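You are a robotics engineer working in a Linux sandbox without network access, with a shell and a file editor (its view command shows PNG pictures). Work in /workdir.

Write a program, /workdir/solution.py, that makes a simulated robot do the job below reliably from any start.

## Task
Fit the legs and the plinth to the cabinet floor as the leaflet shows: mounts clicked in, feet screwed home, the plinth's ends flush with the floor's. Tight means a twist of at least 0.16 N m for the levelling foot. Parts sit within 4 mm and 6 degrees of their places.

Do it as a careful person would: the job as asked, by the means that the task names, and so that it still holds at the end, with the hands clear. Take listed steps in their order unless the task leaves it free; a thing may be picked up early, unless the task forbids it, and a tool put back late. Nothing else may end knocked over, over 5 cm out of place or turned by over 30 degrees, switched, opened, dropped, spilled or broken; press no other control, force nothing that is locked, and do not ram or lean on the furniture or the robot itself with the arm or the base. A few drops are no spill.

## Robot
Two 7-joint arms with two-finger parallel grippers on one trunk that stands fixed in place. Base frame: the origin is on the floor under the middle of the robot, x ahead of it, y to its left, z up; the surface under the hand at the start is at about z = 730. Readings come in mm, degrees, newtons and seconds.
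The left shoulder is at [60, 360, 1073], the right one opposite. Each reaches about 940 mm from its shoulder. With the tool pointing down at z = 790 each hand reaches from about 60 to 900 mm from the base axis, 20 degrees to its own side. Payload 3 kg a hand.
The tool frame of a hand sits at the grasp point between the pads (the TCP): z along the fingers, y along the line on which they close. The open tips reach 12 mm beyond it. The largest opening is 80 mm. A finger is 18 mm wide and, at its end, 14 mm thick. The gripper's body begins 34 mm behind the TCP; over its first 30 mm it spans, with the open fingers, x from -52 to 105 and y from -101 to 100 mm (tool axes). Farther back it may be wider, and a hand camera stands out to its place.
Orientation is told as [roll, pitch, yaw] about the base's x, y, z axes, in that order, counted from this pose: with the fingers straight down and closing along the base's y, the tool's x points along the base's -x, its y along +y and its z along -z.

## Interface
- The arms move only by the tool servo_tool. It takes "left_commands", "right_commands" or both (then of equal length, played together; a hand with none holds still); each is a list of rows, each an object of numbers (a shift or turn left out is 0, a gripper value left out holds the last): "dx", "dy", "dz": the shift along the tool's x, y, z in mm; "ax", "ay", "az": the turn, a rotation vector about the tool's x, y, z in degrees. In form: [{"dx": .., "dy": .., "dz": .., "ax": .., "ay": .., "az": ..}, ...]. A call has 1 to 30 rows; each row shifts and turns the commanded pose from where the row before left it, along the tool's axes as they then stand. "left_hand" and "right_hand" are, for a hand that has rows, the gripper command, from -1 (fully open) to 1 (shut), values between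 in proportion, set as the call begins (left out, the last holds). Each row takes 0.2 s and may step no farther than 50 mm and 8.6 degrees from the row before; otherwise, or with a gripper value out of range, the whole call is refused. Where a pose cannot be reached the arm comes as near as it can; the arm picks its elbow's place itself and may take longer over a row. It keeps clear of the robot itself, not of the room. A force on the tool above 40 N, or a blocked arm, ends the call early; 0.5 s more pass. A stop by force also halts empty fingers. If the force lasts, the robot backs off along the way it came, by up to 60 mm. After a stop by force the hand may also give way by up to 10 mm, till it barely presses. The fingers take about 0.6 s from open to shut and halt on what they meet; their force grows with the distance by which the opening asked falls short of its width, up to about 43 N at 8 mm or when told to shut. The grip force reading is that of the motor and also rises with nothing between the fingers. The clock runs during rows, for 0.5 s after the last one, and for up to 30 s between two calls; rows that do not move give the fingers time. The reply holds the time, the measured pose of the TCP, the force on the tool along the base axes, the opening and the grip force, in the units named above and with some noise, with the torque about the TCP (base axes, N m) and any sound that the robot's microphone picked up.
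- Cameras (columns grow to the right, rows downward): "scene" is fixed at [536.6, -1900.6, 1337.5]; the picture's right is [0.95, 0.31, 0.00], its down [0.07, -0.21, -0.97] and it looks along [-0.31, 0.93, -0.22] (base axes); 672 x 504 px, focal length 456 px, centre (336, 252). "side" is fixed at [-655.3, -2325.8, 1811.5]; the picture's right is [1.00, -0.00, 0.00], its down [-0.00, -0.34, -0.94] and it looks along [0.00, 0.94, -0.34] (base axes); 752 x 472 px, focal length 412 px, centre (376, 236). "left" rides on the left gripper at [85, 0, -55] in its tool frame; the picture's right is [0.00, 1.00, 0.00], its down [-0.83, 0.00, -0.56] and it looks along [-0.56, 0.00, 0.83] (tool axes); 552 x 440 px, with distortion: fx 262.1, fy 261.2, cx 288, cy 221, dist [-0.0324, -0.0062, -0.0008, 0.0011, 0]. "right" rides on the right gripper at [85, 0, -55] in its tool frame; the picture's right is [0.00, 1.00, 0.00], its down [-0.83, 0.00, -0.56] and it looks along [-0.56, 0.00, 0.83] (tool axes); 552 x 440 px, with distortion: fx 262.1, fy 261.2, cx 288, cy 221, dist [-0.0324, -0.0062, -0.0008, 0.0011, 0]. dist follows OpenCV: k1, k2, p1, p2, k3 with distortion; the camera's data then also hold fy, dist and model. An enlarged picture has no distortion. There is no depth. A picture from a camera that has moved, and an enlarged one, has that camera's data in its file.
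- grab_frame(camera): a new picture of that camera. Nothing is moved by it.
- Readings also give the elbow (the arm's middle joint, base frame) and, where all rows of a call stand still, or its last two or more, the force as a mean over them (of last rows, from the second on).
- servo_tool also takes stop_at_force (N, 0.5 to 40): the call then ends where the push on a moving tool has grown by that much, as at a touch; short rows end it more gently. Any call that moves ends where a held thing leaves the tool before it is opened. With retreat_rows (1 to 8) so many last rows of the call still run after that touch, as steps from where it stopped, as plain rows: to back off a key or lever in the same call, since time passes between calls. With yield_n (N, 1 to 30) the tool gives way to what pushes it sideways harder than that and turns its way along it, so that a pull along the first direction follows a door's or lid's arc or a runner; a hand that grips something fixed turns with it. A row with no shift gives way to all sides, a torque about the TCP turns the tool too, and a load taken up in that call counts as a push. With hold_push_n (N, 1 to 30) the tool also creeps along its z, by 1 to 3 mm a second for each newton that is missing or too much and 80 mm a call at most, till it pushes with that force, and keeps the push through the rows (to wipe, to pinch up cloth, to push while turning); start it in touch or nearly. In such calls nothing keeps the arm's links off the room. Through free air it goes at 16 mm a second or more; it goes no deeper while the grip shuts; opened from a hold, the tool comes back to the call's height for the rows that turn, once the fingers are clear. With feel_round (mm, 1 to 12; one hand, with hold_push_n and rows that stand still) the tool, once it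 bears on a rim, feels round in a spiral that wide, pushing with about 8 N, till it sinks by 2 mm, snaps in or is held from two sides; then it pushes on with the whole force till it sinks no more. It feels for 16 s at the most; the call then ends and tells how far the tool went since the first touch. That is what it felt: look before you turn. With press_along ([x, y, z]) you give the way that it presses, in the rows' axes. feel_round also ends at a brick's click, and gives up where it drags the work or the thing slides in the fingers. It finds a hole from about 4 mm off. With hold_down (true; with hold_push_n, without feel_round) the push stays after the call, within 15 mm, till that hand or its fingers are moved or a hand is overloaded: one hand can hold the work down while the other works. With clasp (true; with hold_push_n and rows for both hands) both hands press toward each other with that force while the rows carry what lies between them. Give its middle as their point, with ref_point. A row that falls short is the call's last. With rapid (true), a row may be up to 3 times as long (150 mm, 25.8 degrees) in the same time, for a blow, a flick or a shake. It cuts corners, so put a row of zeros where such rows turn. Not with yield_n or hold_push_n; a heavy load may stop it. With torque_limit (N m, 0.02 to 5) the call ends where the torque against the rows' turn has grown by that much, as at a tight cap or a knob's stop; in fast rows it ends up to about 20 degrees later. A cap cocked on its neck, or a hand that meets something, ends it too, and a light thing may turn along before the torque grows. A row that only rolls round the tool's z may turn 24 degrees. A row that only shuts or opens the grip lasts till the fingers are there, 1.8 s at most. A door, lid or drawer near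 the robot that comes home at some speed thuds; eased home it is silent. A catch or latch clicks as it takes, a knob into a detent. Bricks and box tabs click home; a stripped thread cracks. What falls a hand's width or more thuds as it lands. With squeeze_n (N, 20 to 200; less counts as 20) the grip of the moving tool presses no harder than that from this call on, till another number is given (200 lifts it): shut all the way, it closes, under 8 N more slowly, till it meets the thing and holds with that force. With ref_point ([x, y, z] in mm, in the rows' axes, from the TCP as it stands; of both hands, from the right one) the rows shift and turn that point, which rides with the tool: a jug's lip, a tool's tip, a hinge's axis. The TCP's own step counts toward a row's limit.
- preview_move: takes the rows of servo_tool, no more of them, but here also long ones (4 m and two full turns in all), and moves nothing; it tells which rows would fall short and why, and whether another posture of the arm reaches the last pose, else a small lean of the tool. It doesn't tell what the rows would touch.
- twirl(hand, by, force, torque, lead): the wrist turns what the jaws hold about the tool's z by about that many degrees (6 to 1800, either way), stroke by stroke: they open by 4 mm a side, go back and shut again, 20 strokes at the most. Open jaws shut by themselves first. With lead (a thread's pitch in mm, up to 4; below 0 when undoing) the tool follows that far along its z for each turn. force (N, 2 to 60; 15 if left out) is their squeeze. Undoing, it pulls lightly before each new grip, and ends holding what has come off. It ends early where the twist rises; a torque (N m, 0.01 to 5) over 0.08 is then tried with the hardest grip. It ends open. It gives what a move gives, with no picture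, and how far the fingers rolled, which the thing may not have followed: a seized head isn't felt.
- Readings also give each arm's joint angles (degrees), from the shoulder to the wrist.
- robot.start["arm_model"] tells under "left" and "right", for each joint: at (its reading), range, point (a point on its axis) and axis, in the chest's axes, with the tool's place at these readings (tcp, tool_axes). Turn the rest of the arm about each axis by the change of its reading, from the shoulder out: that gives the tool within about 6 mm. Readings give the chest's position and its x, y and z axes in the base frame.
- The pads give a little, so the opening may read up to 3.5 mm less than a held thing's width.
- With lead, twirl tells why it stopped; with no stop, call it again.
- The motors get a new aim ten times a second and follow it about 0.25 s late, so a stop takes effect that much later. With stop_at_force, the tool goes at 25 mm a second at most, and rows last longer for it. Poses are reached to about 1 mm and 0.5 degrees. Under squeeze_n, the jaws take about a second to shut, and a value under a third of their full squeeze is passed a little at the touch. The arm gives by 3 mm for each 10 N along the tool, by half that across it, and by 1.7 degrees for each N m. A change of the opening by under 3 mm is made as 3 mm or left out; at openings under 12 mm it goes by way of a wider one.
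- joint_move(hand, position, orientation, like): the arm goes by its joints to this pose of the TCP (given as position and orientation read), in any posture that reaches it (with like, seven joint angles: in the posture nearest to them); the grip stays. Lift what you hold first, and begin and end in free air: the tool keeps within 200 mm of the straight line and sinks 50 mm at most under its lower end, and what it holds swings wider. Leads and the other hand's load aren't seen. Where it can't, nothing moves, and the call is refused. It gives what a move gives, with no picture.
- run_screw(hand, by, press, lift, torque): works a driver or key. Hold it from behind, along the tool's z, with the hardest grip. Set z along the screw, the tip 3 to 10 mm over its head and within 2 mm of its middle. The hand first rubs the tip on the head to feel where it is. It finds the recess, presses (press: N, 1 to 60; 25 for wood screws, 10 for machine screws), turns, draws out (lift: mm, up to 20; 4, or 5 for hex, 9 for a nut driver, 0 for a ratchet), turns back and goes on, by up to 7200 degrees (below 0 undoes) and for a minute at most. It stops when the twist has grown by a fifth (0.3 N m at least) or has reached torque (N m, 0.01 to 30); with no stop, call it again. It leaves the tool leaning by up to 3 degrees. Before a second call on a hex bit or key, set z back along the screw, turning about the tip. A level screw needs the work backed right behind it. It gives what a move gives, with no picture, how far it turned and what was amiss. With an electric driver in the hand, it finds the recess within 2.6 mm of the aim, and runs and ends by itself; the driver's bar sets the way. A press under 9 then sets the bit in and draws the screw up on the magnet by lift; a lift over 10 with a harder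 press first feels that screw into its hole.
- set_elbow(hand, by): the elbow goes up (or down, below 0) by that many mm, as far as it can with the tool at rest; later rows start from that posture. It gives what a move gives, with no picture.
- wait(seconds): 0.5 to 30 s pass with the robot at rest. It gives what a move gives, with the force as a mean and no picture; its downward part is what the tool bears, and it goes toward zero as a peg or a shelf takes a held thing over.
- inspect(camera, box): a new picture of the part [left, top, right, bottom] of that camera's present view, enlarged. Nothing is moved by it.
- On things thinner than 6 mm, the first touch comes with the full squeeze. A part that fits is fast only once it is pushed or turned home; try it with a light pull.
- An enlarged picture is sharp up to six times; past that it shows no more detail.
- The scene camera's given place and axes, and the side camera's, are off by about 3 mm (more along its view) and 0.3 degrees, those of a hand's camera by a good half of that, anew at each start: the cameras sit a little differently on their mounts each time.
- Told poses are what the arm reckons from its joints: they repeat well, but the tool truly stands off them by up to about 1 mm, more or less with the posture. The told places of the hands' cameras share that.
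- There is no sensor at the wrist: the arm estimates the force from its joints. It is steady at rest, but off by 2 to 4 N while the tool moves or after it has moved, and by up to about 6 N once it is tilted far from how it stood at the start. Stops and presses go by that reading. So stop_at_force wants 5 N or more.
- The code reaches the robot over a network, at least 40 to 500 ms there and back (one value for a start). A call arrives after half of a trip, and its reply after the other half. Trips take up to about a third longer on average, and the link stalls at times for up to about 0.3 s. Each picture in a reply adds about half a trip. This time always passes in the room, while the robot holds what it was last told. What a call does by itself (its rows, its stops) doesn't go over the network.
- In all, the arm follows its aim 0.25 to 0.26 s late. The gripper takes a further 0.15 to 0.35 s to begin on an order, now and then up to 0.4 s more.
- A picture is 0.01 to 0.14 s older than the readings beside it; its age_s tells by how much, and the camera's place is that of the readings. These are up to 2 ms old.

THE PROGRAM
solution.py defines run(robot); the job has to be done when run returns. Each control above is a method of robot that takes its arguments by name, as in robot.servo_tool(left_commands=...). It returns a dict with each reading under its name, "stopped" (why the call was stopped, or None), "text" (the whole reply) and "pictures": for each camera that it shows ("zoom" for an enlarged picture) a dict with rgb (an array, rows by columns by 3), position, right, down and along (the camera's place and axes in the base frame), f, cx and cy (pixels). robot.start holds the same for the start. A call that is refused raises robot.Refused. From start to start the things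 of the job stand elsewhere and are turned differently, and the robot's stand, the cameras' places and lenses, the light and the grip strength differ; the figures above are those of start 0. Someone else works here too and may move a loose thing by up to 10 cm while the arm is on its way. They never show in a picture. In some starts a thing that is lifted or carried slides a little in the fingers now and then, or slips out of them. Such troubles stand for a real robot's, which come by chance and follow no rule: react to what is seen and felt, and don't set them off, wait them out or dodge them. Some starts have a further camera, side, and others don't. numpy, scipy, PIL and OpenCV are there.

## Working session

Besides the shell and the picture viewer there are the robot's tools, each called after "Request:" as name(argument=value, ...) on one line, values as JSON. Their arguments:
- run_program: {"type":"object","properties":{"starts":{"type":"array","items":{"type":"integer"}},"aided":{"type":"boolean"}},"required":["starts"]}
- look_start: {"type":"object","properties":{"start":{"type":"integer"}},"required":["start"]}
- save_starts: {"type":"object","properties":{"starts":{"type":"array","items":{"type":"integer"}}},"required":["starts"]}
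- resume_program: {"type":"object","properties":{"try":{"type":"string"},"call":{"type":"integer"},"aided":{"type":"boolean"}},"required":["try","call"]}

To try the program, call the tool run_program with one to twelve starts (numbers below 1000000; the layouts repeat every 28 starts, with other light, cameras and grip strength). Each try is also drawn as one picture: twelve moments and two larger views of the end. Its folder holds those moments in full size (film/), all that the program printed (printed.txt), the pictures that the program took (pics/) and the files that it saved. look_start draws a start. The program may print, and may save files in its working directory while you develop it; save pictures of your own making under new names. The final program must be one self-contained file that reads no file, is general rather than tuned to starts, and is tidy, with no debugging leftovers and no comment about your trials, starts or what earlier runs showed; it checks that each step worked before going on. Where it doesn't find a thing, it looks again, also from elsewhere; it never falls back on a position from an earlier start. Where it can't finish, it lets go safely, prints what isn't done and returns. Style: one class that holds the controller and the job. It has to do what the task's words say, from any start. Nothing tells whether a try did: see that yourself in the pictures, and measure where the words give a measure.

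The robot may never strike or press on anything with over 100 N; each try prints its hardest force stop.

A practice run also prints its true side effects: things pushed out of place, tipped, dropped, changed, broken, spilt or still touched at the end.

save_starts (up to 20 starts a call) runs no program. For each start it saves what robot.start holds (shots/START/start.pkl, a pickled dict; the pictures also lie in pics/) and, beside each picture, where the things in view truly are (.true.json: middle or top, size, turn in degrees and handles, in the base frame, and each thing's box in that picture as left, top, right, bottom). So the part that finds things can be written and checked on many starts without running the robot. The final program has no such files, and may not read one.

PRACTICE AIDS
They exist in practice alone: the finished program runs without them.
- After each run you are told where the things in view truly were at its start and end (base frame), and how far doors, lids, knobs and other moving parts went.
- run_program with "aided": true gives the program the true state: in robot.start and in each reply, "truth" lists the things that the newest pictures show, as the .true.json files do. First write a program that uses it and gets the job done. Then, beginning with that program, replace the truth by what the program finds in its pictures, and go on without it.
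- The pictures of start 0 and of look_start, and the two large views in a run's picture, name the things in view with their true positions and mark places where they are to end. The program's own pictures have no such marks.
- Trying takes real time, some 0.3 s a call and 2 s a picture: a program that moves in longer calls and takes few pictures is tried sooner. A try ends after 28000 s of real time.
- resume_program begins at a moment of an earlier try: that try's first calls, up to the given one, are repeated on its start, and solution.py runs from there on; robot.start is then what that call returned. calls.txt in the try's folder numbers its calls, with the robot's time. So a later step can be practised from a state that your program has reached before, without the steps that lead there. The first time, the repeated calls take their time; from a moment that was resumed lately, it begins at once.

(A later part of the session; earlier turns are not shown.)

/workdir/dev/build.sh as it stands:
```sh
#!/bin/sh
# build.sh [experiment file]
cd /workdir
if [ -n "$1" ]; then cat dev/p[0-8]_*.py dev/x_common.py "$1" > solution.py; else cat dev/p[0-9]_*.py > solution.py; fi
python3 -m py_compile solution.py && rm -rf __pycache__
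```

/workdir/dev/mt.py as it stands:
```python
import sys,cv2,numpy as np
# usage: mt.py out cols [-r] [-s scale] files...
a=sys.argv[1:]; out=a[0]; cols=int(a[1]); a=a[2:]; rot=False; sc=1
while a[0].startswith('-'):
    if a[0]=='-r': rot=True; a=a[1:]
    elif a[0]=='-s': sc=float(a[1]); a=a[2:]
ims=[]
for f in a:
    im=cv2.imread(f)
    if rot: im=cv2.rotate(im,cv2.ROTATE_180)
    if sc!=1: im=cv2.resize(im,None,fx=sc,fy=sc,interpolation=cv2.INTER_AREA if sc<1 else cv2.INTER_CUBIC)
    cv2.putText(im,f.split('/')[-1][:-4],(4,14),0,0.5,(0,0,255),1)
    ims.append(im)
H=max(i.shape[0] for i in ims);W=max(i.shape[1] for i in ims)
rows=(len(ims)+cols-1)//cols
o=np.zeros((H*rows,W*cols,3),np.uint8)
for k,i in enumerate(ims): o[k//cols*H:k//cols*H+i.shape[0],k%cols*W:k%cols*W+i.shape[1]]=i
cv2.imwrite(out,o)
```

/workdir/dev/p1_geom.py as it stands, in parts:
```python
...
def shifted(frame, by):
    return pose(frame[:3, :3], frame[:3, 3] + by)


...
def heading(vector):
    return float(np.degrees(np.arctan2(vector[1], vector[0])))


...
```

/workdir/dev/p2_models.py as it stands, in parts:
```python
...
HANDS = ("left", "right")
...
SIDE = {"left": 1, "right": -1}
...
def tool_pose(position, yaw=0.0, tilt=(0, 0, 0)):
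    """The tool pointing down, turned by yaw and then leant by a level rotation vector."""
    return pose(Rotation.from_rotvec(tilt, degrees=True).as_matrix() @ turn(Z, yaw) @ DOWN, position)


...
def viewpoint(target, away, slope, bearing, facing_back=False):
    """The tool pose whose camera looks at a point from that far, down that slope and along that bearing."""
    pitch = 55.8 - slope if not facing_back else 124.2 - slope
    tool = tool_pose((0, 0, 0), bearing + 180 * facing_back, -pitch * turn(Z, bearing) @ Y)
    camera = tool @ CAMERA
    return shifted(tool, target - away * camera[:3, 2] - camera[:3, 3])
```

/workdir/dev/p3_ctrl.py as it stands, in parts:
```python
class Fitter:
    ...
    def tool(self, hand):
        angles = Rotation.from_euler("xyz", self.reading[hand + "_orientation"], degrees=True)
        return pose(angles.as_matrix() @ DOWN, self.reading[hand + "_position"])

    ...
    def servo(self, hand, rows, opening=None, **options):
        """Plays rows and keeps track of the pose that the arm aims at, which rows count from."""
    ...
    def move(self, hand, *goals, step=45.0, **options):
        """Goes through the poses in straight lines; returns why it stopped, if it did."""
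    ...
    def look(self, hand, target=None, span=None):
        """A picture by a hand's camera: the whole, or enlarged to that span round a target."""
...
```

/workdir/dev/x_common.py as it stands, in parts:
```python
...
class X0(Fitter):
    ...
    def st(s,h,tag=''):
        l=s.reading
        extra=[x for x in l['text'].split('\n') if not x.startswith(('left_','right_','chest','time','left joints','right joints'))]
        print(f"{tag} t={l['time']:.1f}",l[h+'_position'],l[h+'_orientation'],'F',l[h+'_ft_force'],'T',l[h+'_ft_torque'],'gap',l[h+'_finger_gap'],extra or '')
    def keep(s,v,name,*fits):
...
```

```bash
cd /workdir && ls runs runs/008_start0 runs/008_start0/film runs/010* && cat runs/008_start0/printed.txt | cut -c1-250 && cat runs/010*/printed.txt | cut -c1-250; cat runs/008_start0/calls.txt | cut -c1-160 | sed -n 1,80p
```

```text
runs:
003_start0
004_start0
005_start0
006_start0
007_start0
008_start0
009_start0
010_start0

runs/008_start0:
c0d.png
c0h.png
c0t.png
c1d.png
c1h.png
c1t.png
calls.txt
f0d.png
f0h.png
f0t.png
film
film.png
l0d.png
l0h.png
l0t.png
m0d.png
m0h.png
m0t.png
m1d.png
m1h.png
m1t.png
pics
printed.txt
solution.py

runs/008_start0/film:
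00_0s.png
01_20s.png
02_33s.png
03_52s.png
04_70s.png
05_95s.png
06_107s.png
07_127s.png
08_149s.png
09_177s.png
10_244s.png
11_304s.png

runs/010_start0:
calls.txt
film
film.png
pics
printed.txt
solution.py
seen [1.5 0.4 0.4] 0.87
grip t=11.9 [404.1, 184.0, 758.4] [0.1, -0.1, 84.9] F [-2.3, 0.5, -0.9] T [-0.11, -0.21, -0.04] gap 30.0 
seen [1.8 0.5 0.6] 0.87
grip t=24.7 [405.0, 183.2, 759.0] [0.2, -0.1, 84.0] F [0.5, -1.1, -2.2] T [-0.06, 0.13, -0.11] gap 30.0 
inhand [ 1.1  -0.91 17.88] [ 0.07 -0.18  0.  ] 0.9262755536540969
floor [586.   148.92 756.17] yaw -0.11 lean 0.00 0.9943516167712826
goal [546.95  37.87 774.05]
above t=32.9 [546.2, 38.1, 787.7] [0.0, 0.3, -0.3] F [-0.9, -1.0, -1.3] T [0.01, -0.03, -0.02] gap 30.0 
touch t=35.3 [546.8, 37.9, 775.0] [0.0, 0.3, -0.3] F [-2.9, -0.1, -1.9] T [-0.13, -0.33, -0.02] gap 30.0 ["stopped in row 8 (left hand): the force on the tool changed by as much as was asked; the commanded pose now lies on the row's line, as far alon
push30 t=37.5 [547.4, 37.6, 773.8] [-0.1, 0.0, -0.2] F [-11.5, 6.5, 30.1] T [0.21, -0.09, -0.08] gap 30.0 ['heard: snap']
open t=39.8 [548.4, 37.7, 773.9] [-0.1, 0.0, -0.2] F [-1.4, -1.5, -1.5] T [0.07, -0.13, 0.03] gap 46.0 
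placed [546.81  36.7  755.71] yaw 89.70 lean 0.20
seen [ 0.8 -1.1  0.1] 0.9
grip t=50.5 [399.7, 383.5, 758.0] [-0.1, 0.1, 15.7] F [-1.5, -0.3, -1.0] T [-0.03, -0.17, -0.21] gap 30.0 
inhand [ 0.64 -0.58 16.92] [-0.01 -0.19  0.02] 0.9076949703418408
floor [586.09 148.67 756.1 ] yaw -0.04 lean 0.00 0.9947846836993708
goal [546.88 261.29 773.02]
above t=57.6 [546.0, 261.0, 786.3] [-0.1, 0.2, 0.0] F [0.5, -0.2, -0.3] T [0.12, 0.09, -0.06] gap 30.0 
touch t=59.9 [546.9, 261.4, 774.3] [-0.1, 0.2, 0.0] F [-0.8, 1.5, -1.2] T [-0.08, 0.02, 0.0] gap 30.0 ["stopped in row 8 (left hand): the force on the tool changed by as much as was asked; the commanded pose now lies on the row's line, as far along a
push15 t=62.1 [547.1, 261.2, 774.1] [-0.1, 0.0, 0.0] F [-4.1, 2.8, 13.9] T [-0.04, -0.08, -0.11] gap 30.0 
push22 t=64.3 [546.8, 261.5, 773.1] [-0.1, 0.0, 0.0] F [-6.4, 2.6, 21.2] T [0.07, -0.09, -0.24] gap 30.0 ['heard: snap']
push30 t=66.5 [546.9, 261.5, 773.1] [-0.2, 0.0, 0.0] F [-8.9, 3.6, 29.2] T [0.08, -0.03, -0.25] gap 30.0 
open t=68.8 [547.9, 261.7, 773.1] [-0.2, 0.1, 0.0] F [-3.0, 1.0, -2.5] T [-0.24, -0.29, -0.08] gap 46.0 
placed [546.58 260.7  755.82] yaw -90.09 lean 0.21
seen [1.3 1.8 0.6] 0.9
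grip t=85.2 [383.7, 280.3, 744.7] [0.1, 0.0, 134.5] F [-1.1, -0.5, -0.1] T [-0.1, -0.1, -0.2] gap 36.8 
inhand [ 0.96 -0.63 14.06] [ 0.18 -0.11  0.72] 0.8689748280279602
mount [546.5   36.58 755.64] yaw 89.73 lean 0.06 0.8634505258559428
goal [547.5   37.17 772.7 ]
above t=99.4 [547.9, 37.9, 796.3] [0.2, 0.3, 0.4] F [-0.6, 1.0, 0.5] T [-0.19, 0.11, -0.06] gap 36.6 
touch t=100.9 [547.6, 37.3, 794.7] [0.2, 0.3, 0.4] F [-0.5, 0.8, 0.2] T [-0.27, -0.07, -0.05] gap 36.6 ["stopped in row 5 (left hand): the force on the tool changed by as much as was asked; the commanded pose now lies on the row's line, as far along 
push10 t=103.1 [547.7, 37.2, 794.7] [0.1, 0.3, 0.4] F [-3.6, 2.5, 9.9] T [-0.27, 0.0, -0.06] gap 36.6 
open t=105.5 [547.6, 37.3, 794.7] [0.2, 0.3, 0.4] F [-0.7, 0.6, 0.4] T [-0.3, -0.07, -0.06] gap 51.6 
placed [545.48  36.87 760.1 ] yaw 179.95 lean 0.96
seen [-0.5 -0.5  0.3] 0.92
grip t=116.8 [483.6, 465.8, 743.9] [0.1, 0.0, -12.4] F [-1.1, -0.5, -1.6] T [-0.05, 0.05, -0.01] gap 36.6 
inhand [-0.33 -1.18 13.82] [ 0.1  -0.14  0.32] 0.8857066054822373
mount [546.64 260.68 755.67] yaw -90.10 lean 0.05 0.8613995464810197
goal [546.34 261.85 772.49]
above t=123.3 [546.9, 261.6, 797.0] [0.0, 0.2, 0.3] F [-1.1, 1.6, -0.5] T [-0.3, 0.0, -0.23] gap 36.6 
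touch t=124.8 [547.0, 261.3, 794.2] [0.0, 0.2, 0.3] F [-2.1, 1.0, 0.1] T [-0.15, -0.24, -0.25] gap 36.6 ["stopped in row 4 (left hand): the force on the tool changed by as much as was asked; the commanded pose now lies on the row's line, as far along
push10 t=127.0 [547.1, 261.2, 794.1] [0.1, 0.2, 0.2] F [-5.6, 1.9, 10.7] T [-0.16, -0.14, -0.25] gap 36.6 
push20 t=129.2 [547.1, 261.1, 794.1] [0.1, 0.4, 0.2] F [-7.4, 2.9, 19.2] T [-0.15, 0.01, -0.28] gap 36.6 
push30 t=131.4 [547.2, 261.1, 794.0] [0.1, 0.5, 0.1] F [-9.7, 4.1, 30.3] T [-0.19, 0.19, -0.28] gap 36.6 
open t=133.8 [547.7, 261.8, 794.0] [0.1, 0.6, 0.1] F [-1.5, 0.6, -1.7] T [0.04, -0.11, -0.11] gap 51.6 
placed [546.09 260.95 760.  ] yaw -179.91 lean 0.43
seen [-0.1 -0.1 -0.3] 0.91
grip t=147.1 [633.9, -33.7, 797.9] [0.0, -0.3, 16.4] F [0.7, 0.4, 1.3] T [0.0, 0.03, 0.0] gap 29.0 
inhand [ 0.53 -0.42 68.05] [ 0.46 -0.06 -0.06] 0.8963745991507467
mount [546.31  36.9  754.49] yaw 89.77 lean 0.31 0.6678906667939816
goal [547.28  36.86 825.54]
above t=153.4 [547.3, 37.5, 849.0] [0.4, 0.1, -0.3] F [0.7, -1.0, 1.4] T [0.23, -0.05, 0.15] gap 29.0 
touch t=156.6 [546.8, 37.8, 826.9] [0.4, 0.1, -0.3] F [-2.3, -3.6, 6.8] T [0.21, 0.01, 0.17] gap 29.0 
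push10 t=158.8 [546.9, 37.8, 826.9] [0.4, 0.1, -0.3] F [-2.9, -4.4, 9.0] T [0.21, 0.04, 0.18] gap 29.0 
push20 t=161.0 [547.1, 38.0, 826.9] [0.3, 0.0, -0.2] F [-6.3, -7.9, 19.2] T [0.11, 0.12, 0.19] gap 29.0 
push30 t=163.2 [547.4, 37.9, 826.6] [0.5, 0.2, 0.0] F [-8.0, -9.0, 28.8] T [0.01, 0.12, 0.17] gap 29.0 
open t=166.2 [547.6, 38.1, 826.8] [0.4, 0.5, 0.0] F [0.0, -1.6, 0.4] T [0.17, 0.01, 0.14] gap 46.0 
placed [546.49  37.85 758.71] yaw 89.90 lean 0.20
seen [-1.3 -0.2  0.5] 0.68
grip t=177.4 [417.2, -105.2, 753.8] [0.2, 0.1, 0.0] F [0.6, 0.3, 0.5] T [-0.02, 0.03, 0.1] gap 45.6 
inhand [-0.59  0.   11.36] [0.13 1.01 0.  ] 0.7675029035192419
leg [546.13  37.77 758.28] yaw 89.88 lean 0.35 0.6813673606552877
goal [545.41  37.73 847.12]
above t=183.9 [544.8, 38.5, 862.5] [0.0, -0.8, 0.0] F [0.2, 0.1, 1.8] T [-0.02, -0.06, 0.23] gap 45.6 
touch t=185.9 [544.8, 38.5, 856.3] [-0.1, -0.6, 0.0] F [0.6, -0.8, 1.7] T [0.16, 0.08, -0.02] gap 45.6 ["stopped in row 7 (right hand): the force on the tool changed by as much as was asked; the commanded pose now lies on the row's line, as far along
push6 t=188.1 [544.6, 38.5, 856.3] [0.0, -0.8, 0.0] F [-1.2, -2.0, 6.3] T [0.08, 0.24, 0.05] gap 45.6 
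twirl t=243.7 [544.6, 37.4, 851.2] [-0.8, -1.0, 0.3] F [-0.4, 0.8, 0.4] T [0.03, -0.21, -0.15] gap 69.2 ['fingers rolled: 720.0', 'strokes: 6']
None
twirl t=285.2 [544.7, 37.7, 848.5] [-1.5, 0.1, 48.9] F [0.0, 1.3, 0.5] T [-0.12, -0.18, -0.01] gap 69.8 ['fingers rolled: 350.0', 'strokes: 5', 'stopped: the twist at the wrist rose to the torque asked for']
the twist at the wrist rose to the torque asked for
twirl t=299.6 [544.7, 38.1, 848.7] [-1.4, 0.1, 42.9] F [0.3, 1.1, 0.4] T [-0.03, -0.13, 0.13] gap 69.6 ['fingers rolled: 2.0', 'strokes: 2', 'stopped: the twist at the wrist rose to the torque asked for']
the twist at the wrist rose to the torque asked for
open t=301.4 [544.7, 38.1, 848.8] [-1.4, 0.1, 42.9] F [0.3, 1.0, 0.3] T [-0.02, -0.13, 0.12] gap 61.6 
placed [544.46  36.97 837.91] yaw 150.03 lean 1.74
push t=102.4 [547.8, 37.4, 794.6] [0.2, 0.3, 0.4] F [-1.1, 1.0, 2.8] T [-0.28, -0.05, -0.07] gap 36.6 
push t=103.7 [547.8, 37.7, 794.6] [0.1, 0.3, 0.4] F [-1.2, 0.6, 7.0] T [-0.34, 0.0, -0.06] gap 36.6 
push t=104.8 [547.9, 37.5, 794.6] [0.1, 0.3, 0.4] F [-3.6, 1.9, 10.0] T [-0.22, 0.0, -0.09] gap 36.6 
push t=106.1 [547.9, 37.6, 794.5] [0.0, 0.3, 0.4] F [-3.2, 0.9, 11.6] T [-0.22, -0.04, -0.04] gap 36.6 
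push t=107.3 [547.9, 37.6, 794.5] [0.0, 0.2, 0.4] F [-3.8, 1.2, 13.9] T [-0.21, -0.03, -0.04] gap 36.6 
push t=108.5 [547.9, 37.5, 794.4] [0.1, 0.2, 0.4] F [-2.9, 2.1, 18.1] T [-0.16, -0.01, -0.04] gap 36.6 
push t=109.7 [547.8, 37.5, 794.4] [0.0, 0.1, 0.4] F [-2.0, 0.3, 19.7] T [-0.12, 0.03, -0.03] gap 36.6 
push t=110.9 [547.8, 37.5, 794.4] [0.1, 0.2, 0.4] F [-2.8, 0.5, 22.1] T [-0.09, 0.06, -0.03] gap 36.6 
push t=112.2 [547.9, 37.5, 794.4] [0.1, 0.2, 0.4] F [-3.6, 0.8, 24.5] T [-0.08, 0.1, -0.04] gap 36.6 
push t=113.4 [547.9, 37.5, 794.4] [0.1, 0.3, 0.4] F [-2.5, 1.9, 28.6] T [-0.05, 0.18, -0.04] gap 36.6 
push t=114.6 [547.9, 37.5, 794.4] [0.1, 0.3, 0.4] F [-3.2, 2.3, 30.9] T [-0.04, 0.21, -0.05] gap 36.6 
push t=115.8 [547.9, 37.5, 794.3] [0.1, 0.3, 0.4] F [-3.9, 2.5, 33.3] T [-0.01, 0.23, -0.06] gap 36.6 
az t=118.4 [547.9, 37.7, 794.3] [0.1, 0.1, 0.9] F [-0.5, 0.4, 23.4] T [-0.01, 0.35, 0.25] gap 36.6 
ay t=121.0 [548.0, 37.7, 793.1] [-0.1, -0.1, 0.5] F [0.7, -0.7, 24.0] T [-0.22, 0.11, -0.18] gap 36.6 
ax t=123.6 [548.3, 37.5, 792.6] [-0.4, -0.1, 0.4] F [-0.4, -0.7, 23.7] T [-0.21, 0.01, -0.16] gap 36.6 
yield t=129.2 [548.8, 37.6, 791.3] [-0.8, 2.5, 0.4] F [-1.6, 0.8, 31.3] T [-0.31, 0.19, -0.15] gap 36.6 
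1 2.0 s servo_tool
2 4.2 s servo_tool
3 4.3 s grab_frame
4 7.3 s servo_tool
5 7.4 s grab_frame
6 8.3 s servo_tool
7 8.4 s inspect
8 9.9 s servo_tool
9 11.9 s servo_tool
10 13.5 s servo_tool
11 16.7 s servo_tool
12 16.8 s grab_frame
13 20.0 s servo_tool
14 20.1 s grab_frame
15 20.9 s servo_tool
16 21.0 s inspect
17 22.7 s servo_tool
18 24.7 s servo_tool
19 26.7 s servo_tool
20 29.8 s servo_tool
21 29.9 s inspect
22 31.0 s servo_tool
23 31.1 s inspect
24 32.9 s servo_tool
25 35.3 s servo_tool
26 37.5 s servo_tool
27 39.8 s servo_tool
28 40.8 s servo_tool
29 40.9 s inspect
30 42.0 s servo_tool
31 44.6 s servo_tool
32 44.7 s grab_frame
33 46.0 s servo_tool
34 46.0 s grab_frame
35 46.9 s servo_tool
36 47.0 s inspect
37 48.5 s servo_tool
38 50.5 s servo_tool
39 52.5 s servo_tool
40 54.2 s servo_tool
41 54.3 s inspect
42 55.6 s servo_tool
43 55.7 s inspect
44 57.6 s servo_tool
45 59.9 s servo_tool
46 62.1 s servo_tool
47 64.3 s servo_tool
48 66.5 s servo_tool
49 68.8 s servo_tool
50 69.8 s servo_tool
51 69.9 s inspect
52 71.0 s servo_tool
53 72.6 s servo_tool
54 72.7 s grab_frame
55 79.6 s servo_tool
56 80.4 s servo_tool
57 80.5 s grab_frame
58 81.7 s servo_tool
59 81.7 s inspect
60 83.2 s servo_tool
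61 85.2 s servo_tool
62 88.1 s servo_tool
63 94.8 s servo_tool
64 96.4 s servo_tool
65 96.5 s inspect
66 97.6 s servo_tool
67 97.7 s inspect
68 99.4 s servo_tool
69 100.9 s servo_tool
70 103.1 s servo_tool
71 105.5 s servo_tool
72 106.6 s servo_tool
73 106.7 s inspect
74 107.8 s servo_tool
75 111.0 s servo_tool
76 111.1 s grab_frame
77 112.2 s servo_tool
78 112.3 s grab_frame
79 113.2 s servo_tool
80 113.3 s inspect
```

View /workdir/start0/pics/000_scene.png

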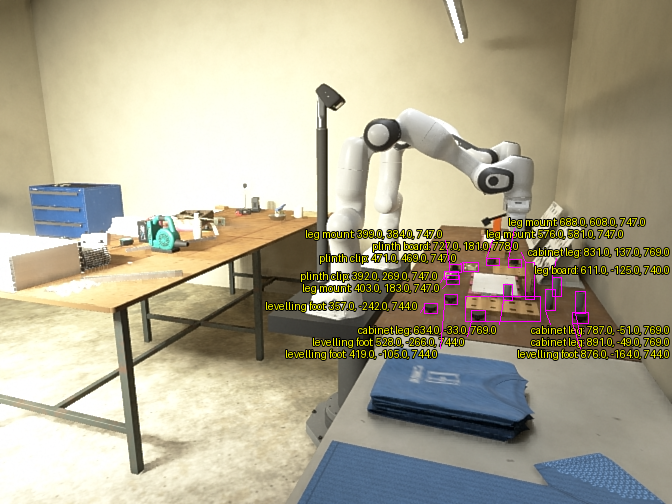

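```bash
cd /workdir && ls runs/003_start0 runs/004_start0 runs/005_start0 runs/006_start0 runs/007_start0 | head -120; ls /workdir /tmp/*.png 2>/dev/null | head -60; python3 dev/mt.py /tmp/a.png 3 -r runs/008_start0/c0h.png runs/008_start0/c0t.png runs/008_start0/c0d.png runs/008_start0/c1h.png runs/008_start0/c1t.png runs/008_start0/c1d.png
```

```text
runs/003_start0:
a0.pkl
a0.png
a1.pkl
a1.png
a2.pkl
a2.png
a3.pkl
a3.png
a4.pkl
a4.png
a5.pkl
a5.png
a6.pkl
a6.png
a7.pkl
a7.png
calls.txt
film
film.png
pics
printed.txt
solution.py

runs/004_start0:
a2.pkl
a2.png
calls.txt
clipA.pkl
clipA.png
clipAw.pkl
clipAw.png
clipB.pkl
clipB.png
clipBw.pkl
clipBw.png
clipC.pkl
clipC.png
clipCw.pkl
clipCw.png
clipD.pkl
clipD.png
clipDw.pkl
clipDw.png
film
film.png
footA.pkl
footA.png
footAw.pkl
footAw.png
footB.pkl
footB.png
footBw.pkl
footBw.png
legA.pkl
legA.png
legAw.pkl
legAw.png
legB.pkl
legB.png
legBw.pkl
legBw.png
mountA.pkl
mountA.png
mountAw.pkl
mountAw.png
mountB.pkl
mountB.png
mountBw.pkl
mountBw.png
p00.pkl
p00.png
p01.pkl
p01.png
p02.pkl
p02.png
p03.pkl
p03.png
p10.pkl
p10.png
p11.pkl
p11.png
p12.pkl
p12.png
p13.pkl
p13.png
pics
printed.txt
solution.py

runs/005_start0:
calls.txt
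far.pkl
far.png
farw.pkl
farw.png
film
film.png
g1.pkl
g1.png
g1w.pkl
g1w.png
g2.pkl
g2.png
g2w.pkl
g2w.png
g3.pkl
g3.png
g3w.pkl
g3w.png
g4.pkl
g4.png
g4w.pkl
g4w.png
pics
printed.txt
sLw.pkl
sLw.png
sRw.pkl
sRw.png
/tmp/m.png
/tmp/m1.png
/tmp/m2.png
/tmp/m3.png
/tmp/m4.png

/workdir:
dev
pics
runs
shots
solution.py
start0
```

View /tmp/a.png

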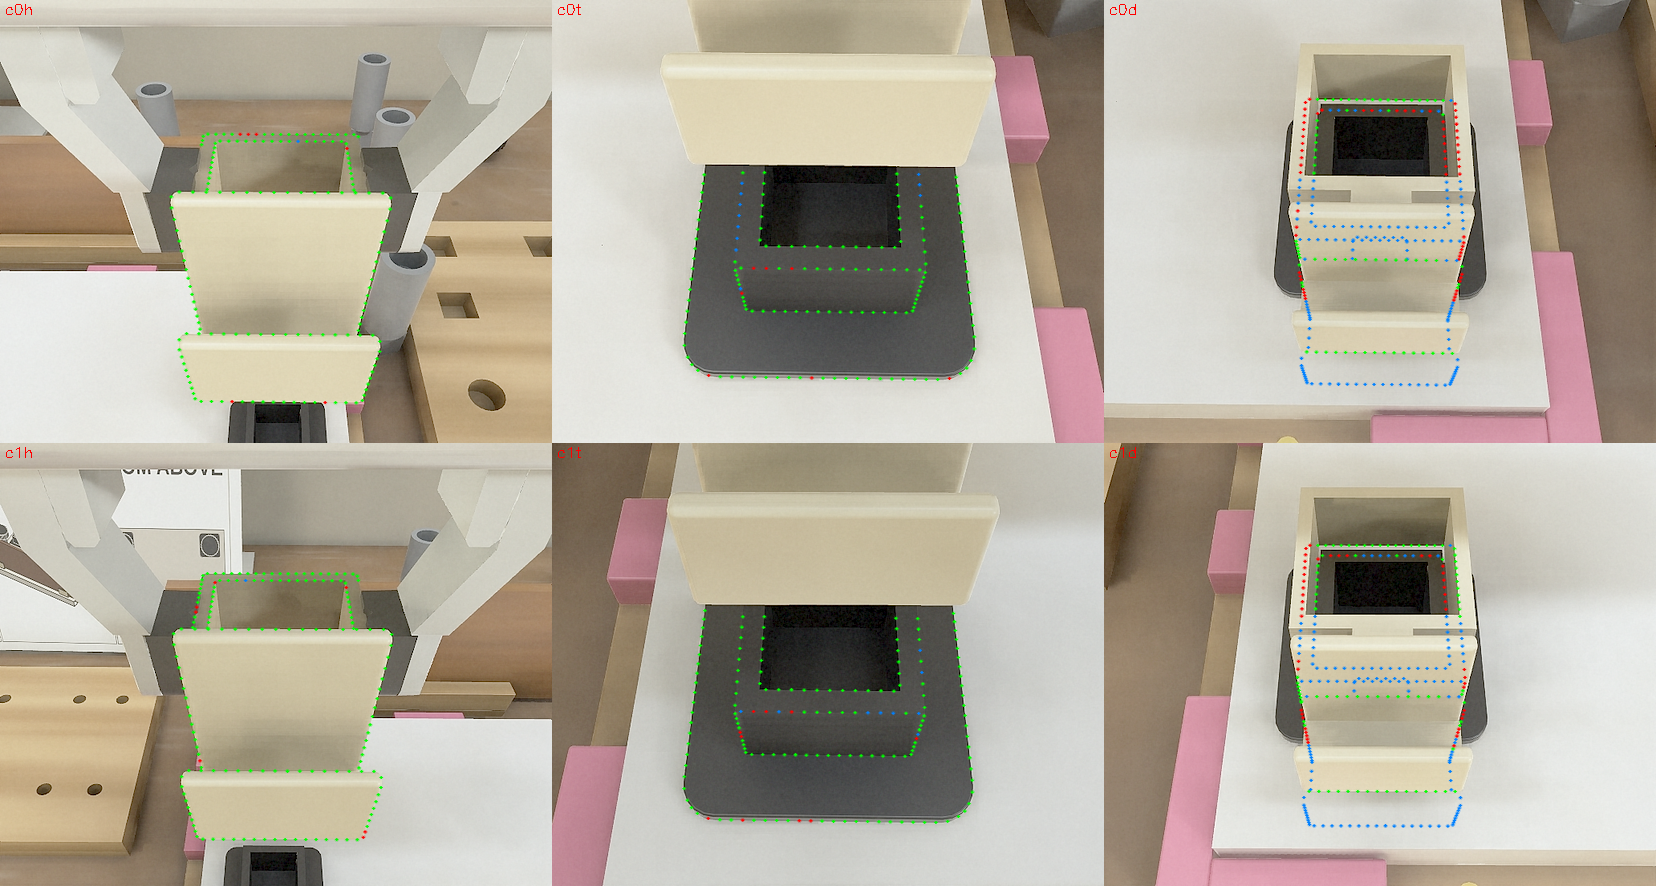

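```bash
cd /workdir && cat > dev/e3.py <<'EOF'
def run(robot):
    robot.start.setdefault('arm_model',{h:{'point':[[60,360*SIDE[h],0]]} for h in HANDS})
    for h in HANDS: robot.start['pictures'][h]=robot.grab_frame(camera=h)['pictures'][h]
    s=X0(robot); h='left'
    G=tool_pose([547.5,37.17,772.7],heading(-s.tool(h)[:3,0])-0.3,(-.15,-.25,0))
    for dx,dy in ((-.7,0),(-1.4,0),(-.7,.7),(-.7,-.7),(-1.4,.7),(-1.4,-.7),(-2.1,0),(0,.8),(0,-.8),(.7,0),(1.4,0)):
        s.move(h,shifted(G,[dx,dy,34]))
        s.move(h,shifted(G,[dx,dy,25]),step=5)
        s.move(h,shifted(G,[dx,dy,12]),step=1,stop_at_force=8); s.st(h,f'{dx} {dy}')
        s.servo(h,[{}]*5,hold_push_n=12); s.st(h,'  push')
        if s.tool(h)[2,3]<790:
            s.servo(h,[{}]*15,hold_push_n=12); s.st(h,'  push')
            s.servo(h,[{}]*15,hold_push_n=25); s.st(h,'  push')
            break
EOF
sed -i "s/'gap',l\[h+'_finger_gap'\],extra or '')/'gap',l[h+'_finger_gap'],[e[:60] for e in extra] or '')/" dev/x_common.py; sh dev/build.sh dev/e3.py
```

```text
(no output)
```

Request:
resume_program(try="008_start0", call=68, aided=true)

```text
start 0: the program ran to its end; ended at 161 s after 46 calls; force stops 0; side effects: lg clip2 is still touched; picture: runs/011_start0/film.png
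truly, at the start (base frame, mm): cabinet leg middle [787.0, -51.0, 769.0], turned -41.0 degrees; cabinet leg middle [831.0, 137.0, 769.0], turned 18.0 degrees; cabinet leg middle [634.0, -33.0, 769.0], turned 106.0 degrees; cabinet leg middle [891.0, -49.0, 769.0], turned -10.0 degrees; plinth clip middle [471.0, 469.0, 747.0], turned -102.0 degrees; plinth clip middle [392.0, 269.0, 747.0], turned 45.0 degrees; plinth board middle [727.0, 181.0, 778.0], turned -90.0 degrees; leg mount middle [576.0, 581.0, 747.0], turned -27.0 degrees; levelling foot middle [876.0, -164.0, 744.0], turned 160.0 degrees; leg mount middle [403.0, 183.0, 747.0], turned 175.0 degrees; levelling foot middle [357.0, -242.0, 744.0], turned 48.0 degrees; leg mount middle [399.0, 384.0, 747.0], turned -74.0 degrees; levelling foot middle [528.0, -266.0, 744.0], turned -128.0 degrees; leg mount middle [688.0, 608.0, 747.0], turned 121.0 degrees; levelling foot middle [419.0, -105.0, 744.0], turned 150.0 degrees; leg board middle [611.0, -125.0, 740.0], turned -90.0 degrees
truly, at the end (base frame, mm): cabinet leg middle [787.0, -51.0, 769.0], turned -41.0 degrees; cabinet leg middle [831.0, 137.0, 769.0], turned 18.0 degrees; cabinet leg middle [634.0, -33.0, 769.0], turned 106.0 degrees; cabinet leg middle [891.0, -49.0, 769.0], turned -10.0 degrees; plinth clip middle [471.0, 469.0, 747.0], turned -102.0 degrees; plinth clip middle [535.0, 37.0, 794.0], turned -90.0 degrees; plinth board middle [727.0, 181.0, 778.0], turned -90.0 degrees; leg mount middle [576.0, 581.0, 747.0], turned -27.0 degrees; levelling foot middle [876.0, -164.0, 744.0], turned 160.0 degrees; leg mount middle [547.0, 38.0, 764.0], turned 90.0 degrees; levelling foot middle [357.0, -242.0, 744.0], turned 48.0 degrees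; levelling foot middle [528.0, -266.0, 744.0], turned -128.0 degrees; leg mount middle [688.0, 608.0, 747.0], turned 121.0 degrees; levelling foot middle [419.0, -105.0, 744.0], turned 150.0 degrees; cabinet floor middle [587.0, 150.0, 747.0], turned -90.0 degrees; leg board middle [611.0, -125.0, 740.0], turned -90.0 degrees
0.7 0.7 t=114.5 [547.0, 37.9, 794.3] [-0.2, -0.1, 0.1] F [-0.3, -0.1, -0.2] T [-0.22, -0.02, -0.11] gap 36.6 ['stopped in row 7 (left hand): the force on the tool changed ']
  push t=116.1 [547.1, 37.6, 793.8] [-0.3, -0.1, 0.1] F [-3.5, 2.2, 12.2] T [-0.09, 0.21, 0.04] gap 36.6 
-0.7 -0.7 t=120.1 [546.6, 37.1, 794.0] [-0.1, -0.2, 0.2] F [-2.2, 2.3, 1.8] T [0.1, -0.04, 0.06] gap 36.6 ['stopped in row 9 (left hand): the force on the tool changed ']
  push t=121.7 [546.7, 36.8, 793.9] [0.0, -0.3, 0.3] F [-4.8, 6.5, 11.9] T [0.14, 0.07, 0.07] gap 36.6 
-1.4 0.7 t=126.0 [546.1, 37.0, 793.8] [-0.1, -0.6, 0.0] F [-2.9, 3.5, -0.2] T [-0.02, 0.01, -0.11] gap 36.6 ['stopped in row 10 (left hand): the force on the tool changed']
  push t=127.6 [546.4, 36.7, 792.9] [-0.1, -0.7, 0.1] F [-4.9, 6.2, 11.1] T [-0.05, -0.1, -0.11] gap 36.6 
-1.4 -0.7 t=131.2 [546.5, 37.3, 795.3] [-0.2, -0.4, 0.1] F [1.9, 4.1, -2.6] T [0.04, -0.14, 0.05] gap 36.6 ['stopped in row 7 (left hand): the force on the tool changed ']
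  push t=132.7 [546.6, 36.5, 791.7] [-0.1, -0.4, 0.3] F [-3.1, 7.8, 12.1] T [0.12, -0.09, -0.1] gap 36.6 
-2.1 0 t=137.3 [545.6, 37.2, 793.3] [-0.1, 0.0, 0.3] F [-1.0, 1.6, 0.5] T [-0.1, -0.15, -0.17] gap 36.6 ['stopped in row 12 (left hand): the force on the tool changed']
  push t=138.9 [546.2, 37.2, 792.2] [-0.3, -0.3, 0.3] F [-1.1, 1.1, 11.4] T [-0.09, -0.03, -0.09] gap 36.6 
0 0.8 t=143.3 [547.3, 37.7, 792.7] [0.0, -0.1, 0.2] F [-1.8, 1.5, -1.0] T [-0.13, -0.21, -0.06] gap 36.6 ['stopped in row 11 (left hand): the force on the tool changed']
  push t=144.9 [547.8, 37.5, 791.8] [-0.2, -0.3, 0.1] F [-4.8, 2.0, 11.1] T [-0.18, -0.23, -0.19] gap 36.6 
0 -0.8 t=149.2 [547.8, 37.0, 792.1] [-0.2, -0.2, 0.1] F [-1.7, 1.8, 0.6] T [-0.16, -0.04, -0.11] gap 36.6 ['stopped in row 10 (left hand): the force on the tool changed']
  push t=150.8 [547.9, 37.0, 791.7] [-0.3, -0.3, 0.2] F [-4.9, 3.7, 11.6] T [-0.16, 0.0, -0.18] gap 36.6 
0.7 0 t=154.7 [547.7, 37.4, 791.8] [0.0, -0.6, 0.1] F [-2.6, 0.3, -0.4] T [0.11, -0.14, -0.15] gap 36.6 ['stopped in row 9 (left hand): the force on the tool changed ']
  push t=156.3 [547.9, 37.1, 791.5] [-0.1, -0.4, 0.2] F [-8.7, 2.5, 11.2] T [-0.01, 0.07, -0.17] gap 36.6 
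1.4 0 t=159.5 [549.4, 36.9, 800.6] [-0.4, -0.2, -0.2] F [-2.1, -0.1, -1.4] T [-0.12, -0.18, -0.17] gap 36.6 ['stopped in row 4 (left hand): the force on the tool changed ']
  push t=161.1 [548.8, 37.2, 791.8] [-0.4, -0.4, 0.1] F [-7.9, 1.0, 9.6] T [-0.15, 0.14, -0.03] gap 36.6
```

```bash
cd /workdir && head -5 runs/011_start0/printed.txt | cut -c1-200; python3 dev/mt.py /tmp/a.png 4 -r runs/003_start0/a[0-7].png; python3 -c "
from PIL import Image
print(Image.open('runs/011_start0/film.png').size)"
```

```text
-0.7 0 t=103.7 [546.5, 36.5, 794.4] [-0.1, -0.3, -0.1] F [-1.1, -0.1, 0.3] T [-0.14, -0.09, -0.1] gap 36.6 ['stopped in row 8 (left hand): the force on the tool changed ']
  push t=105.3 [546.8, 36.4, 794.3] [0.2, -0.1, 0.0] F [-4.5, 1.6, 11.4] T [0.12, 0.09, -0.08] gap 36.6 
-1.4 0 t=109.2 [546.0, 37.3, 794.7] [-0.2, -0.2, 0.4] F [-0.7, -0.8, 0.1] T [-0.04, 0.03, -0.16] gap 36.6 ['stopped in row 8 (left hand): the force on the tool changed ']
  push t=110.8 [546.1, 37.3, 794.7] [-0.3, -0.2, 0.5] F [-4.6, 1.0, 11.5] T [-0.01, 0.08, -0.15] gap 36.6 
-0.7 0.7 t=114.5 [547.0, 37.9, 794.3] [-0.2, -0.1, 0.1] F [-0.3, -0.1, -0.2] T [-0.22, -0.02, -0.11] gap 36.6 ['stopped in row 7 (left hand): the force on the tool changed ']
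(1280, 1000)
```

View /tmp/a.png

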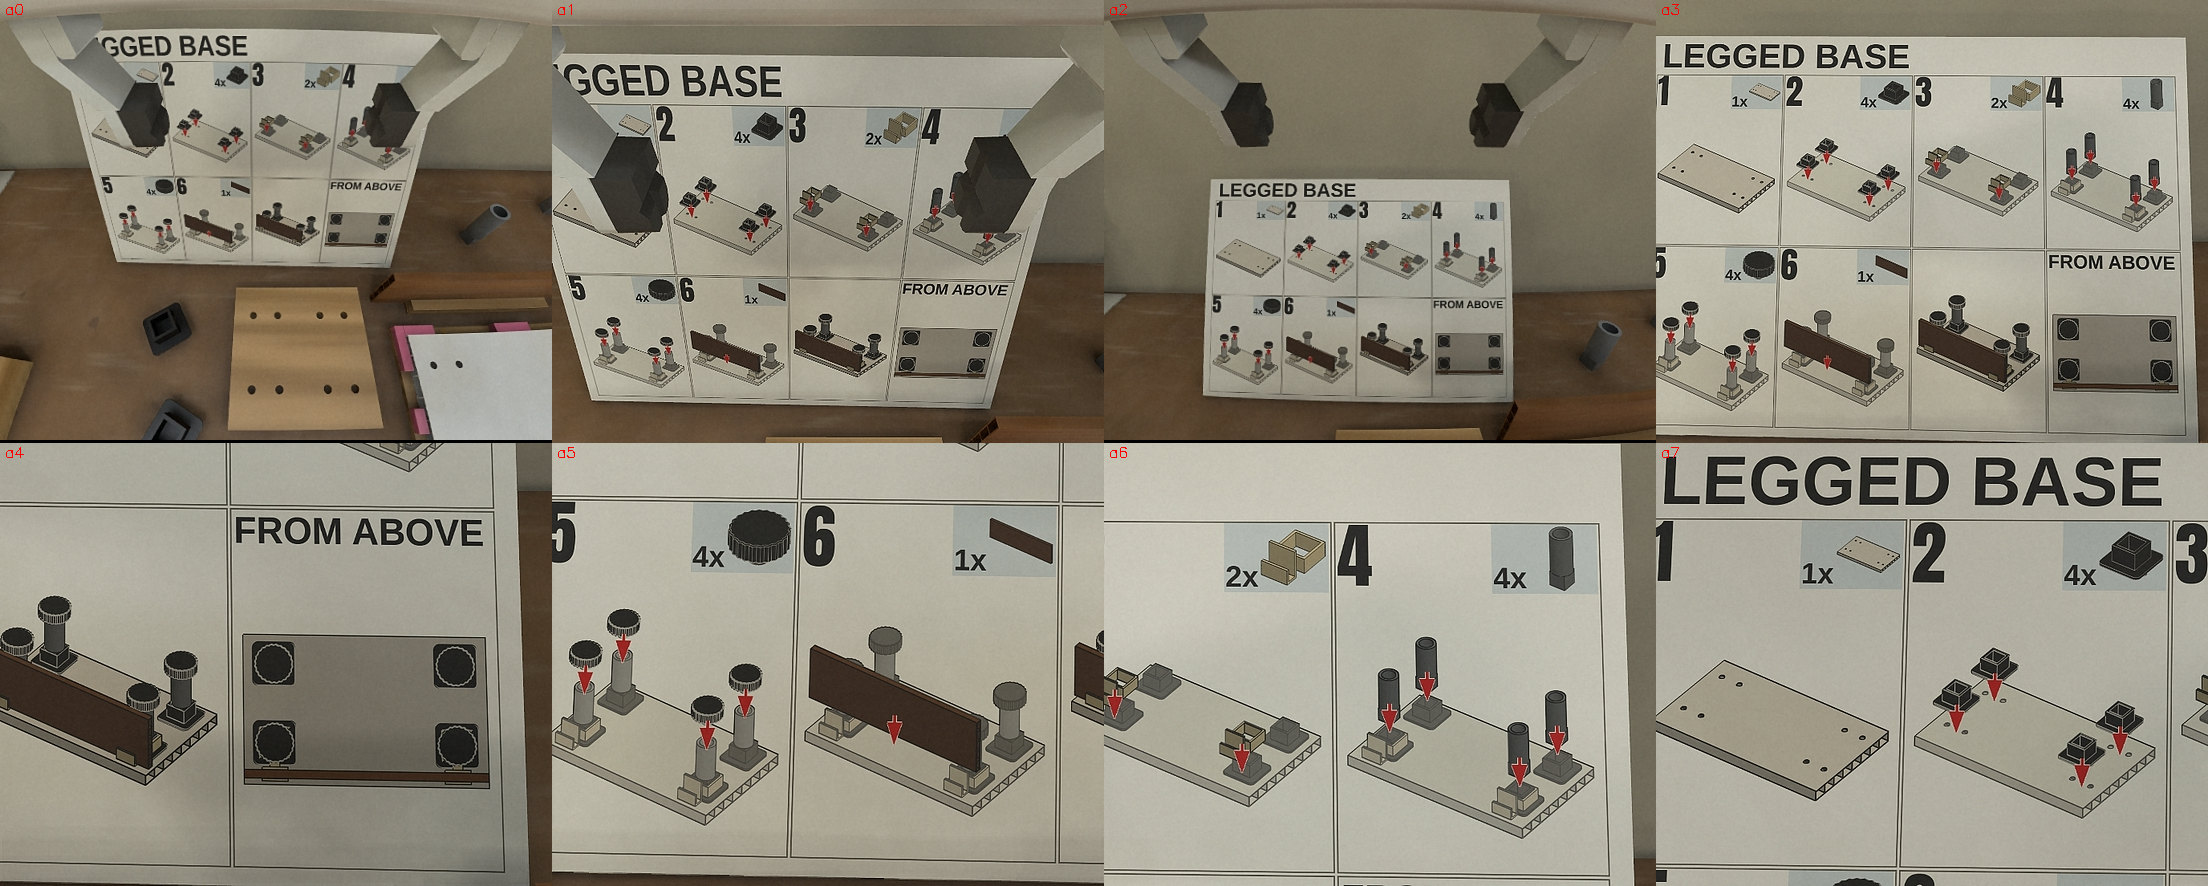

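View /workdir/runs/011_start0/film.png

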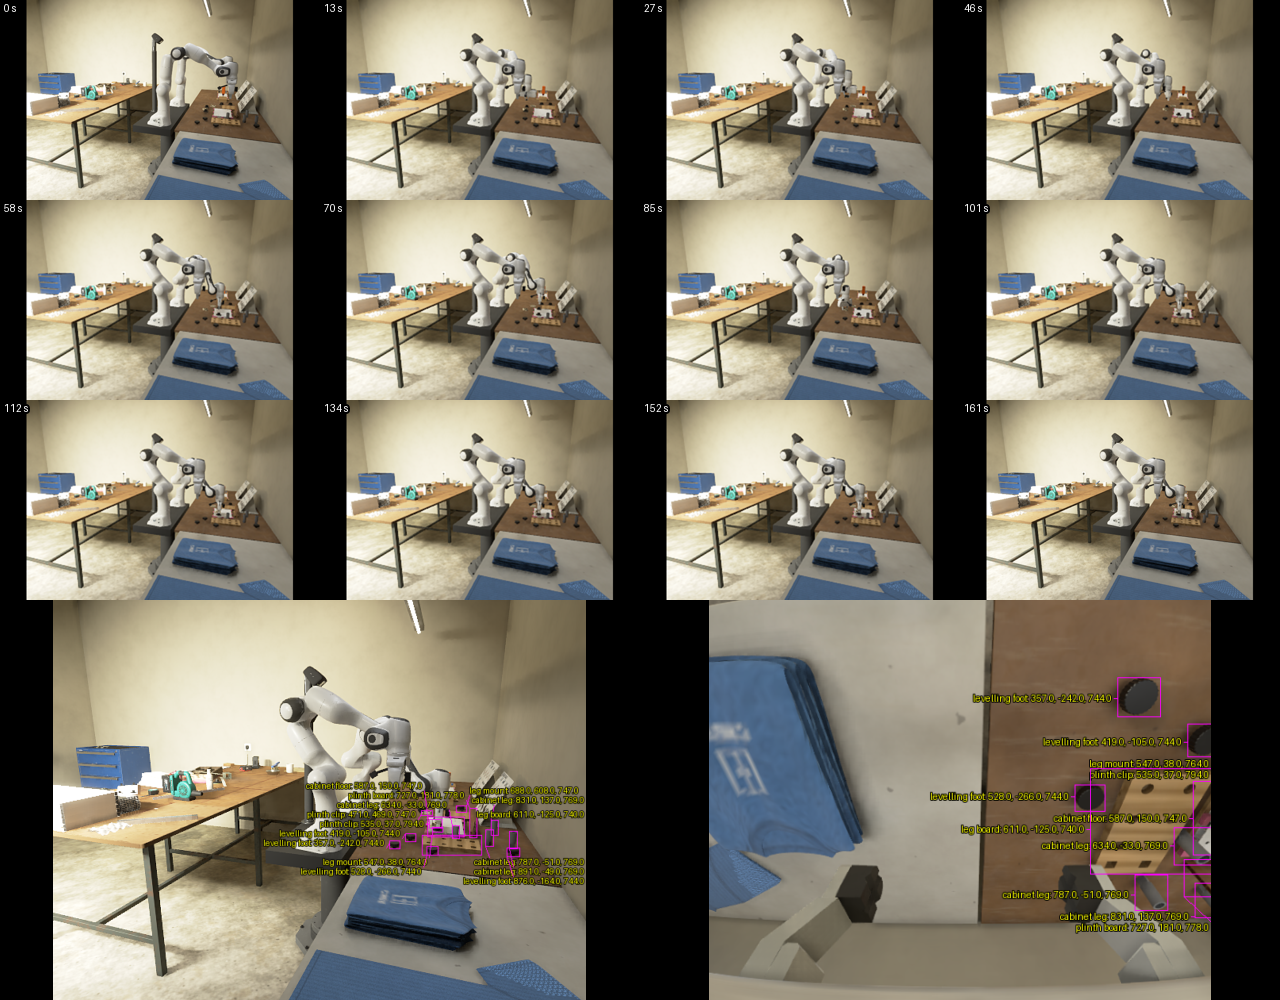

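```bash
cd /workdir && cat > dev/e3.py <<'EOF'
def run(robot):
    robot.start.setdefault('arm_model',{h:{'point':[[60,360*SIDE[h],0]]} for h in HANDS})
    for h in HANDS: robot.start['pictures'][h]=robot.grab_frame(camera=h)['pictures'][h]
    s=X0(robot); h='left'
    G=tool_pose([547.5,37.17,772.7],heading(-s.tool(h)[:3,0])-0.3,(-.15,-.25,0))
    tg=np.array([545,37,781.])
    V=viewpoint(tg,270,6,90)
    print(np.round(V,1))
    s.move('right',shifted(V,[0,-100,150]),shifted(V,[0,-30,50]),opening=80); s.st('right')
    s.move('right',V,step=10,stop_at_force=10); s.st('right')
    def shot(n):
        v=s.look('right',tg,60); s.keep(v,n)
    shot('a0')
    s.move(h,shifted(G,[0,0,12]),step=1,stop_at_force=8); s.st(h,'touch')
    s.servo(h,[{}]*5,hold_push_n=10); s.st(h,'  push')
    shot('a1')
    s.servo(h,[{}]*10,hold_push_n=30); s.st(h,'  push')
    shot('a2')
    k='ay'
    s.servo(h,[{k:1},{k:1},{k:-1},{k:-1},{k:-1},{k:-1},{k:1},{k:1},{},{}],hold_push_n=25); s.st(h,k)
    shot('a3')
    k='ax'
    s.servo(h,[{k:1},{k:1},{k:-1},{k:-1},{k:-1},{k:-1},{k:1},{k:1},{},{}],hold_push_n=25); s.st(h,k)
    shot('a4')
    for i in range(3):
        s.servo(h,[dict(ax=np.cos(a)*1.0,ay=np.sin(a)*1.0) for a in np.arange(24)*np.pi/4],hold_push_n=15); s.st(h,'cone')
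    shot('a5')
EOF
sh dev/build.sh dev/e3.py
```

```text
(no output)
```

Request:
resume_program(try="008_start0", call=68, aided=true)

```text
start 0: the program ran to its end; ended at 135 s after 18 calls; force stops 0; side effects: lg clip2 is still touched; picture: runs/012_start0/film.png
truly, at the start (base frame, mm): cabinet leg middle [787.0, -51.0, 769.0], turned -41.0 degrees; cabinet leg middle [831.0, 137.0, 769.0], turned 18.0 degrees; cabinet leg middle [634.0, -33.0, 769.0], turned 106.0 degrees; cabinet leg middle [891.0, -49.0, 769.0], turned -10.0 degrees; plinth clip middle [471.0, 469.0, 747.0], turned -102.0 degrees; plinth clip middle [392.0, 269.0, 747.0], turned 45.0 degrees; plinth board middle [727.0, 181.0, 778.0], turned -90.0 degrees; leg mount middle [576.0, 581.0, 747.0], turned -27.0 degrees; levelling foot middle [876.0, -164.0, 744.0], turned 160.0 degrees; leg mount middle [403.0, 183.0, 747.0], turned 175.0 degrees; levelling foot middle [357.0, -242.0, 744.0], turned 48.0 degrees; leg mount middle [399.0, 384.0, 747.0], turned -74.0 degrees; levelling foot middle [528.0, -266.0, 744.0], turned -128.0 degrees; leg mount middle [688.0, 608.0, 747.0], turned 121.0 degrees; levelling foot middle [419.0, -105.0, 744.0], turned 150.0 degrees; leg board middle [611.0, -125.0, 740.0], turned -90.0 degrees
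truly, at the end (base frame, mm): cabinet leg middle [787.0, -51.0, 769.0], turned -41.0 degrees; cabinet leg middle [831.0, 137.0, 769.0], turned 18.0 degrees; cabinet leg middle [634.0, -33.0, 769.0], turned 106.0 degrees; cabinet leg middle [891.0, -49.0, 769.0], turned -10.0 degrees; plinth clip middle [471.0, 469.0, 747.0], turned -102.0 degrees; plinth clip middle [536.0, 36.0, 797.0], turned -90.0 degrees; plinth board middle [727.0, 181.0, 778.0], turned -90.0 degrees; leg mount middle [576.0, 581.0, 747.0], turned -27.0 degrees; levelling foot middle [876.0, -164.0, 744.0], turned 160.0 degrees; leg mount middle [546.0, 38.0, 763.0], turned 90.0 degrees; levelling foot middle [357.0, -242.0, 744.0], turned 48.0 degrees; leg mount middle [546.0, 262.0, 763.0], turned -90.0 degrees; levelling foot middle [528.0, -266.0, 744.0], turned -128.0 degrees; leg mount middle [688.0, 608.0, 747.0], turned 121.0 degrees; levelling foot middle [419.0, -105.0, 744.0], turned 150.0 degrees; leg board middle [611.0, -125.0, 740.0], turned -90.0 degrees
[[-0.000e+00 -1.000e+00  0.000e+00  5.450e+02]
 [-6.000e-01  0.000e+00  8.000e-01 -1.347e+02]
 [-8.000e-01  0.000e+00 -6.000e-01  8.385e+02]
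 [ 0.000e+00  0.000e+00  0.000e+00  1.000e+00]]
 t=103.8 [545.5, -165.0, 889.1] [0.1, -50.0, 89.8] F [0.1, -1.7, 3.4] T [-0.04, 0.03, 0.11] gap 80.0 
 t=106.7 [544.5, -135.4, 837.8] [0.2, -49.9, 89.6] F [1.4, -0.9, 4.0] T [-0.25, 0.15, 0.43] gap 80.0 
touch t=108.7 [547.7, 37.5, 794.6] [0.2, 0.0, 0.4] F [-0.9, 0.9, -1.4] T [-0.01, -0.21, 0.03] gap 36.6 ['stopped in row 6 (left hand): the force on the tool changed ']
  push t=110.3 [548.0, 36.8, 794.5] [0.1, 0.0, 0.4] F [-3.5, 0.3, 11.2] T [0.15, 0.17, -0.17] gap 36.6 
  push t=113.0 [548.3, 36.6, 794.5] [0.1, 0.0, 0.5] F [-9.1, 3.5, 29.6] T [0.25, 0.35, -0.16] gap 36.6 
ay t=115.8 [549.3, 36.1, 794.1] [0.2, -0.9, 0.5] F [-6.1, 0.9, 25.6] T [0.39, -0.11, 0.01] gap 36.6 
ax t=118.6 [550.0, 35.8, 794.1] [0.2, -0.6, 0.6] F [-5.6, 0.8, 26.3] T [0.15, -0.34, -0.03] gap 36.6 
cone t=124.1 [550.1, 36.0, 794.1] [0.3, -0.5, 0.2] F [-2.2, -0.5, 16.5] T [0.13, -0.19, -0.21] gap 36.6 
cone t=129.5 [550.0, 36.2, 794.0] [0.3, -0.5, -0.2] F [-2.4, 0.9, 15.5] T [0.06, -0.16, -0.08] gap 36.6 
cone t=134.9 [550.2, 36.3, 794.0] [0.3, -0.4, -0.1] F [-1.6, 0.2, 14.8] T [0.23, -0.21, -0.03] gap 36.6
```

```bash
cd /workdir && python3 dev/mt.py /tmp/a.png 3 -r runs/012_start0/a[0-5].png
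```

```text
(no output)
```

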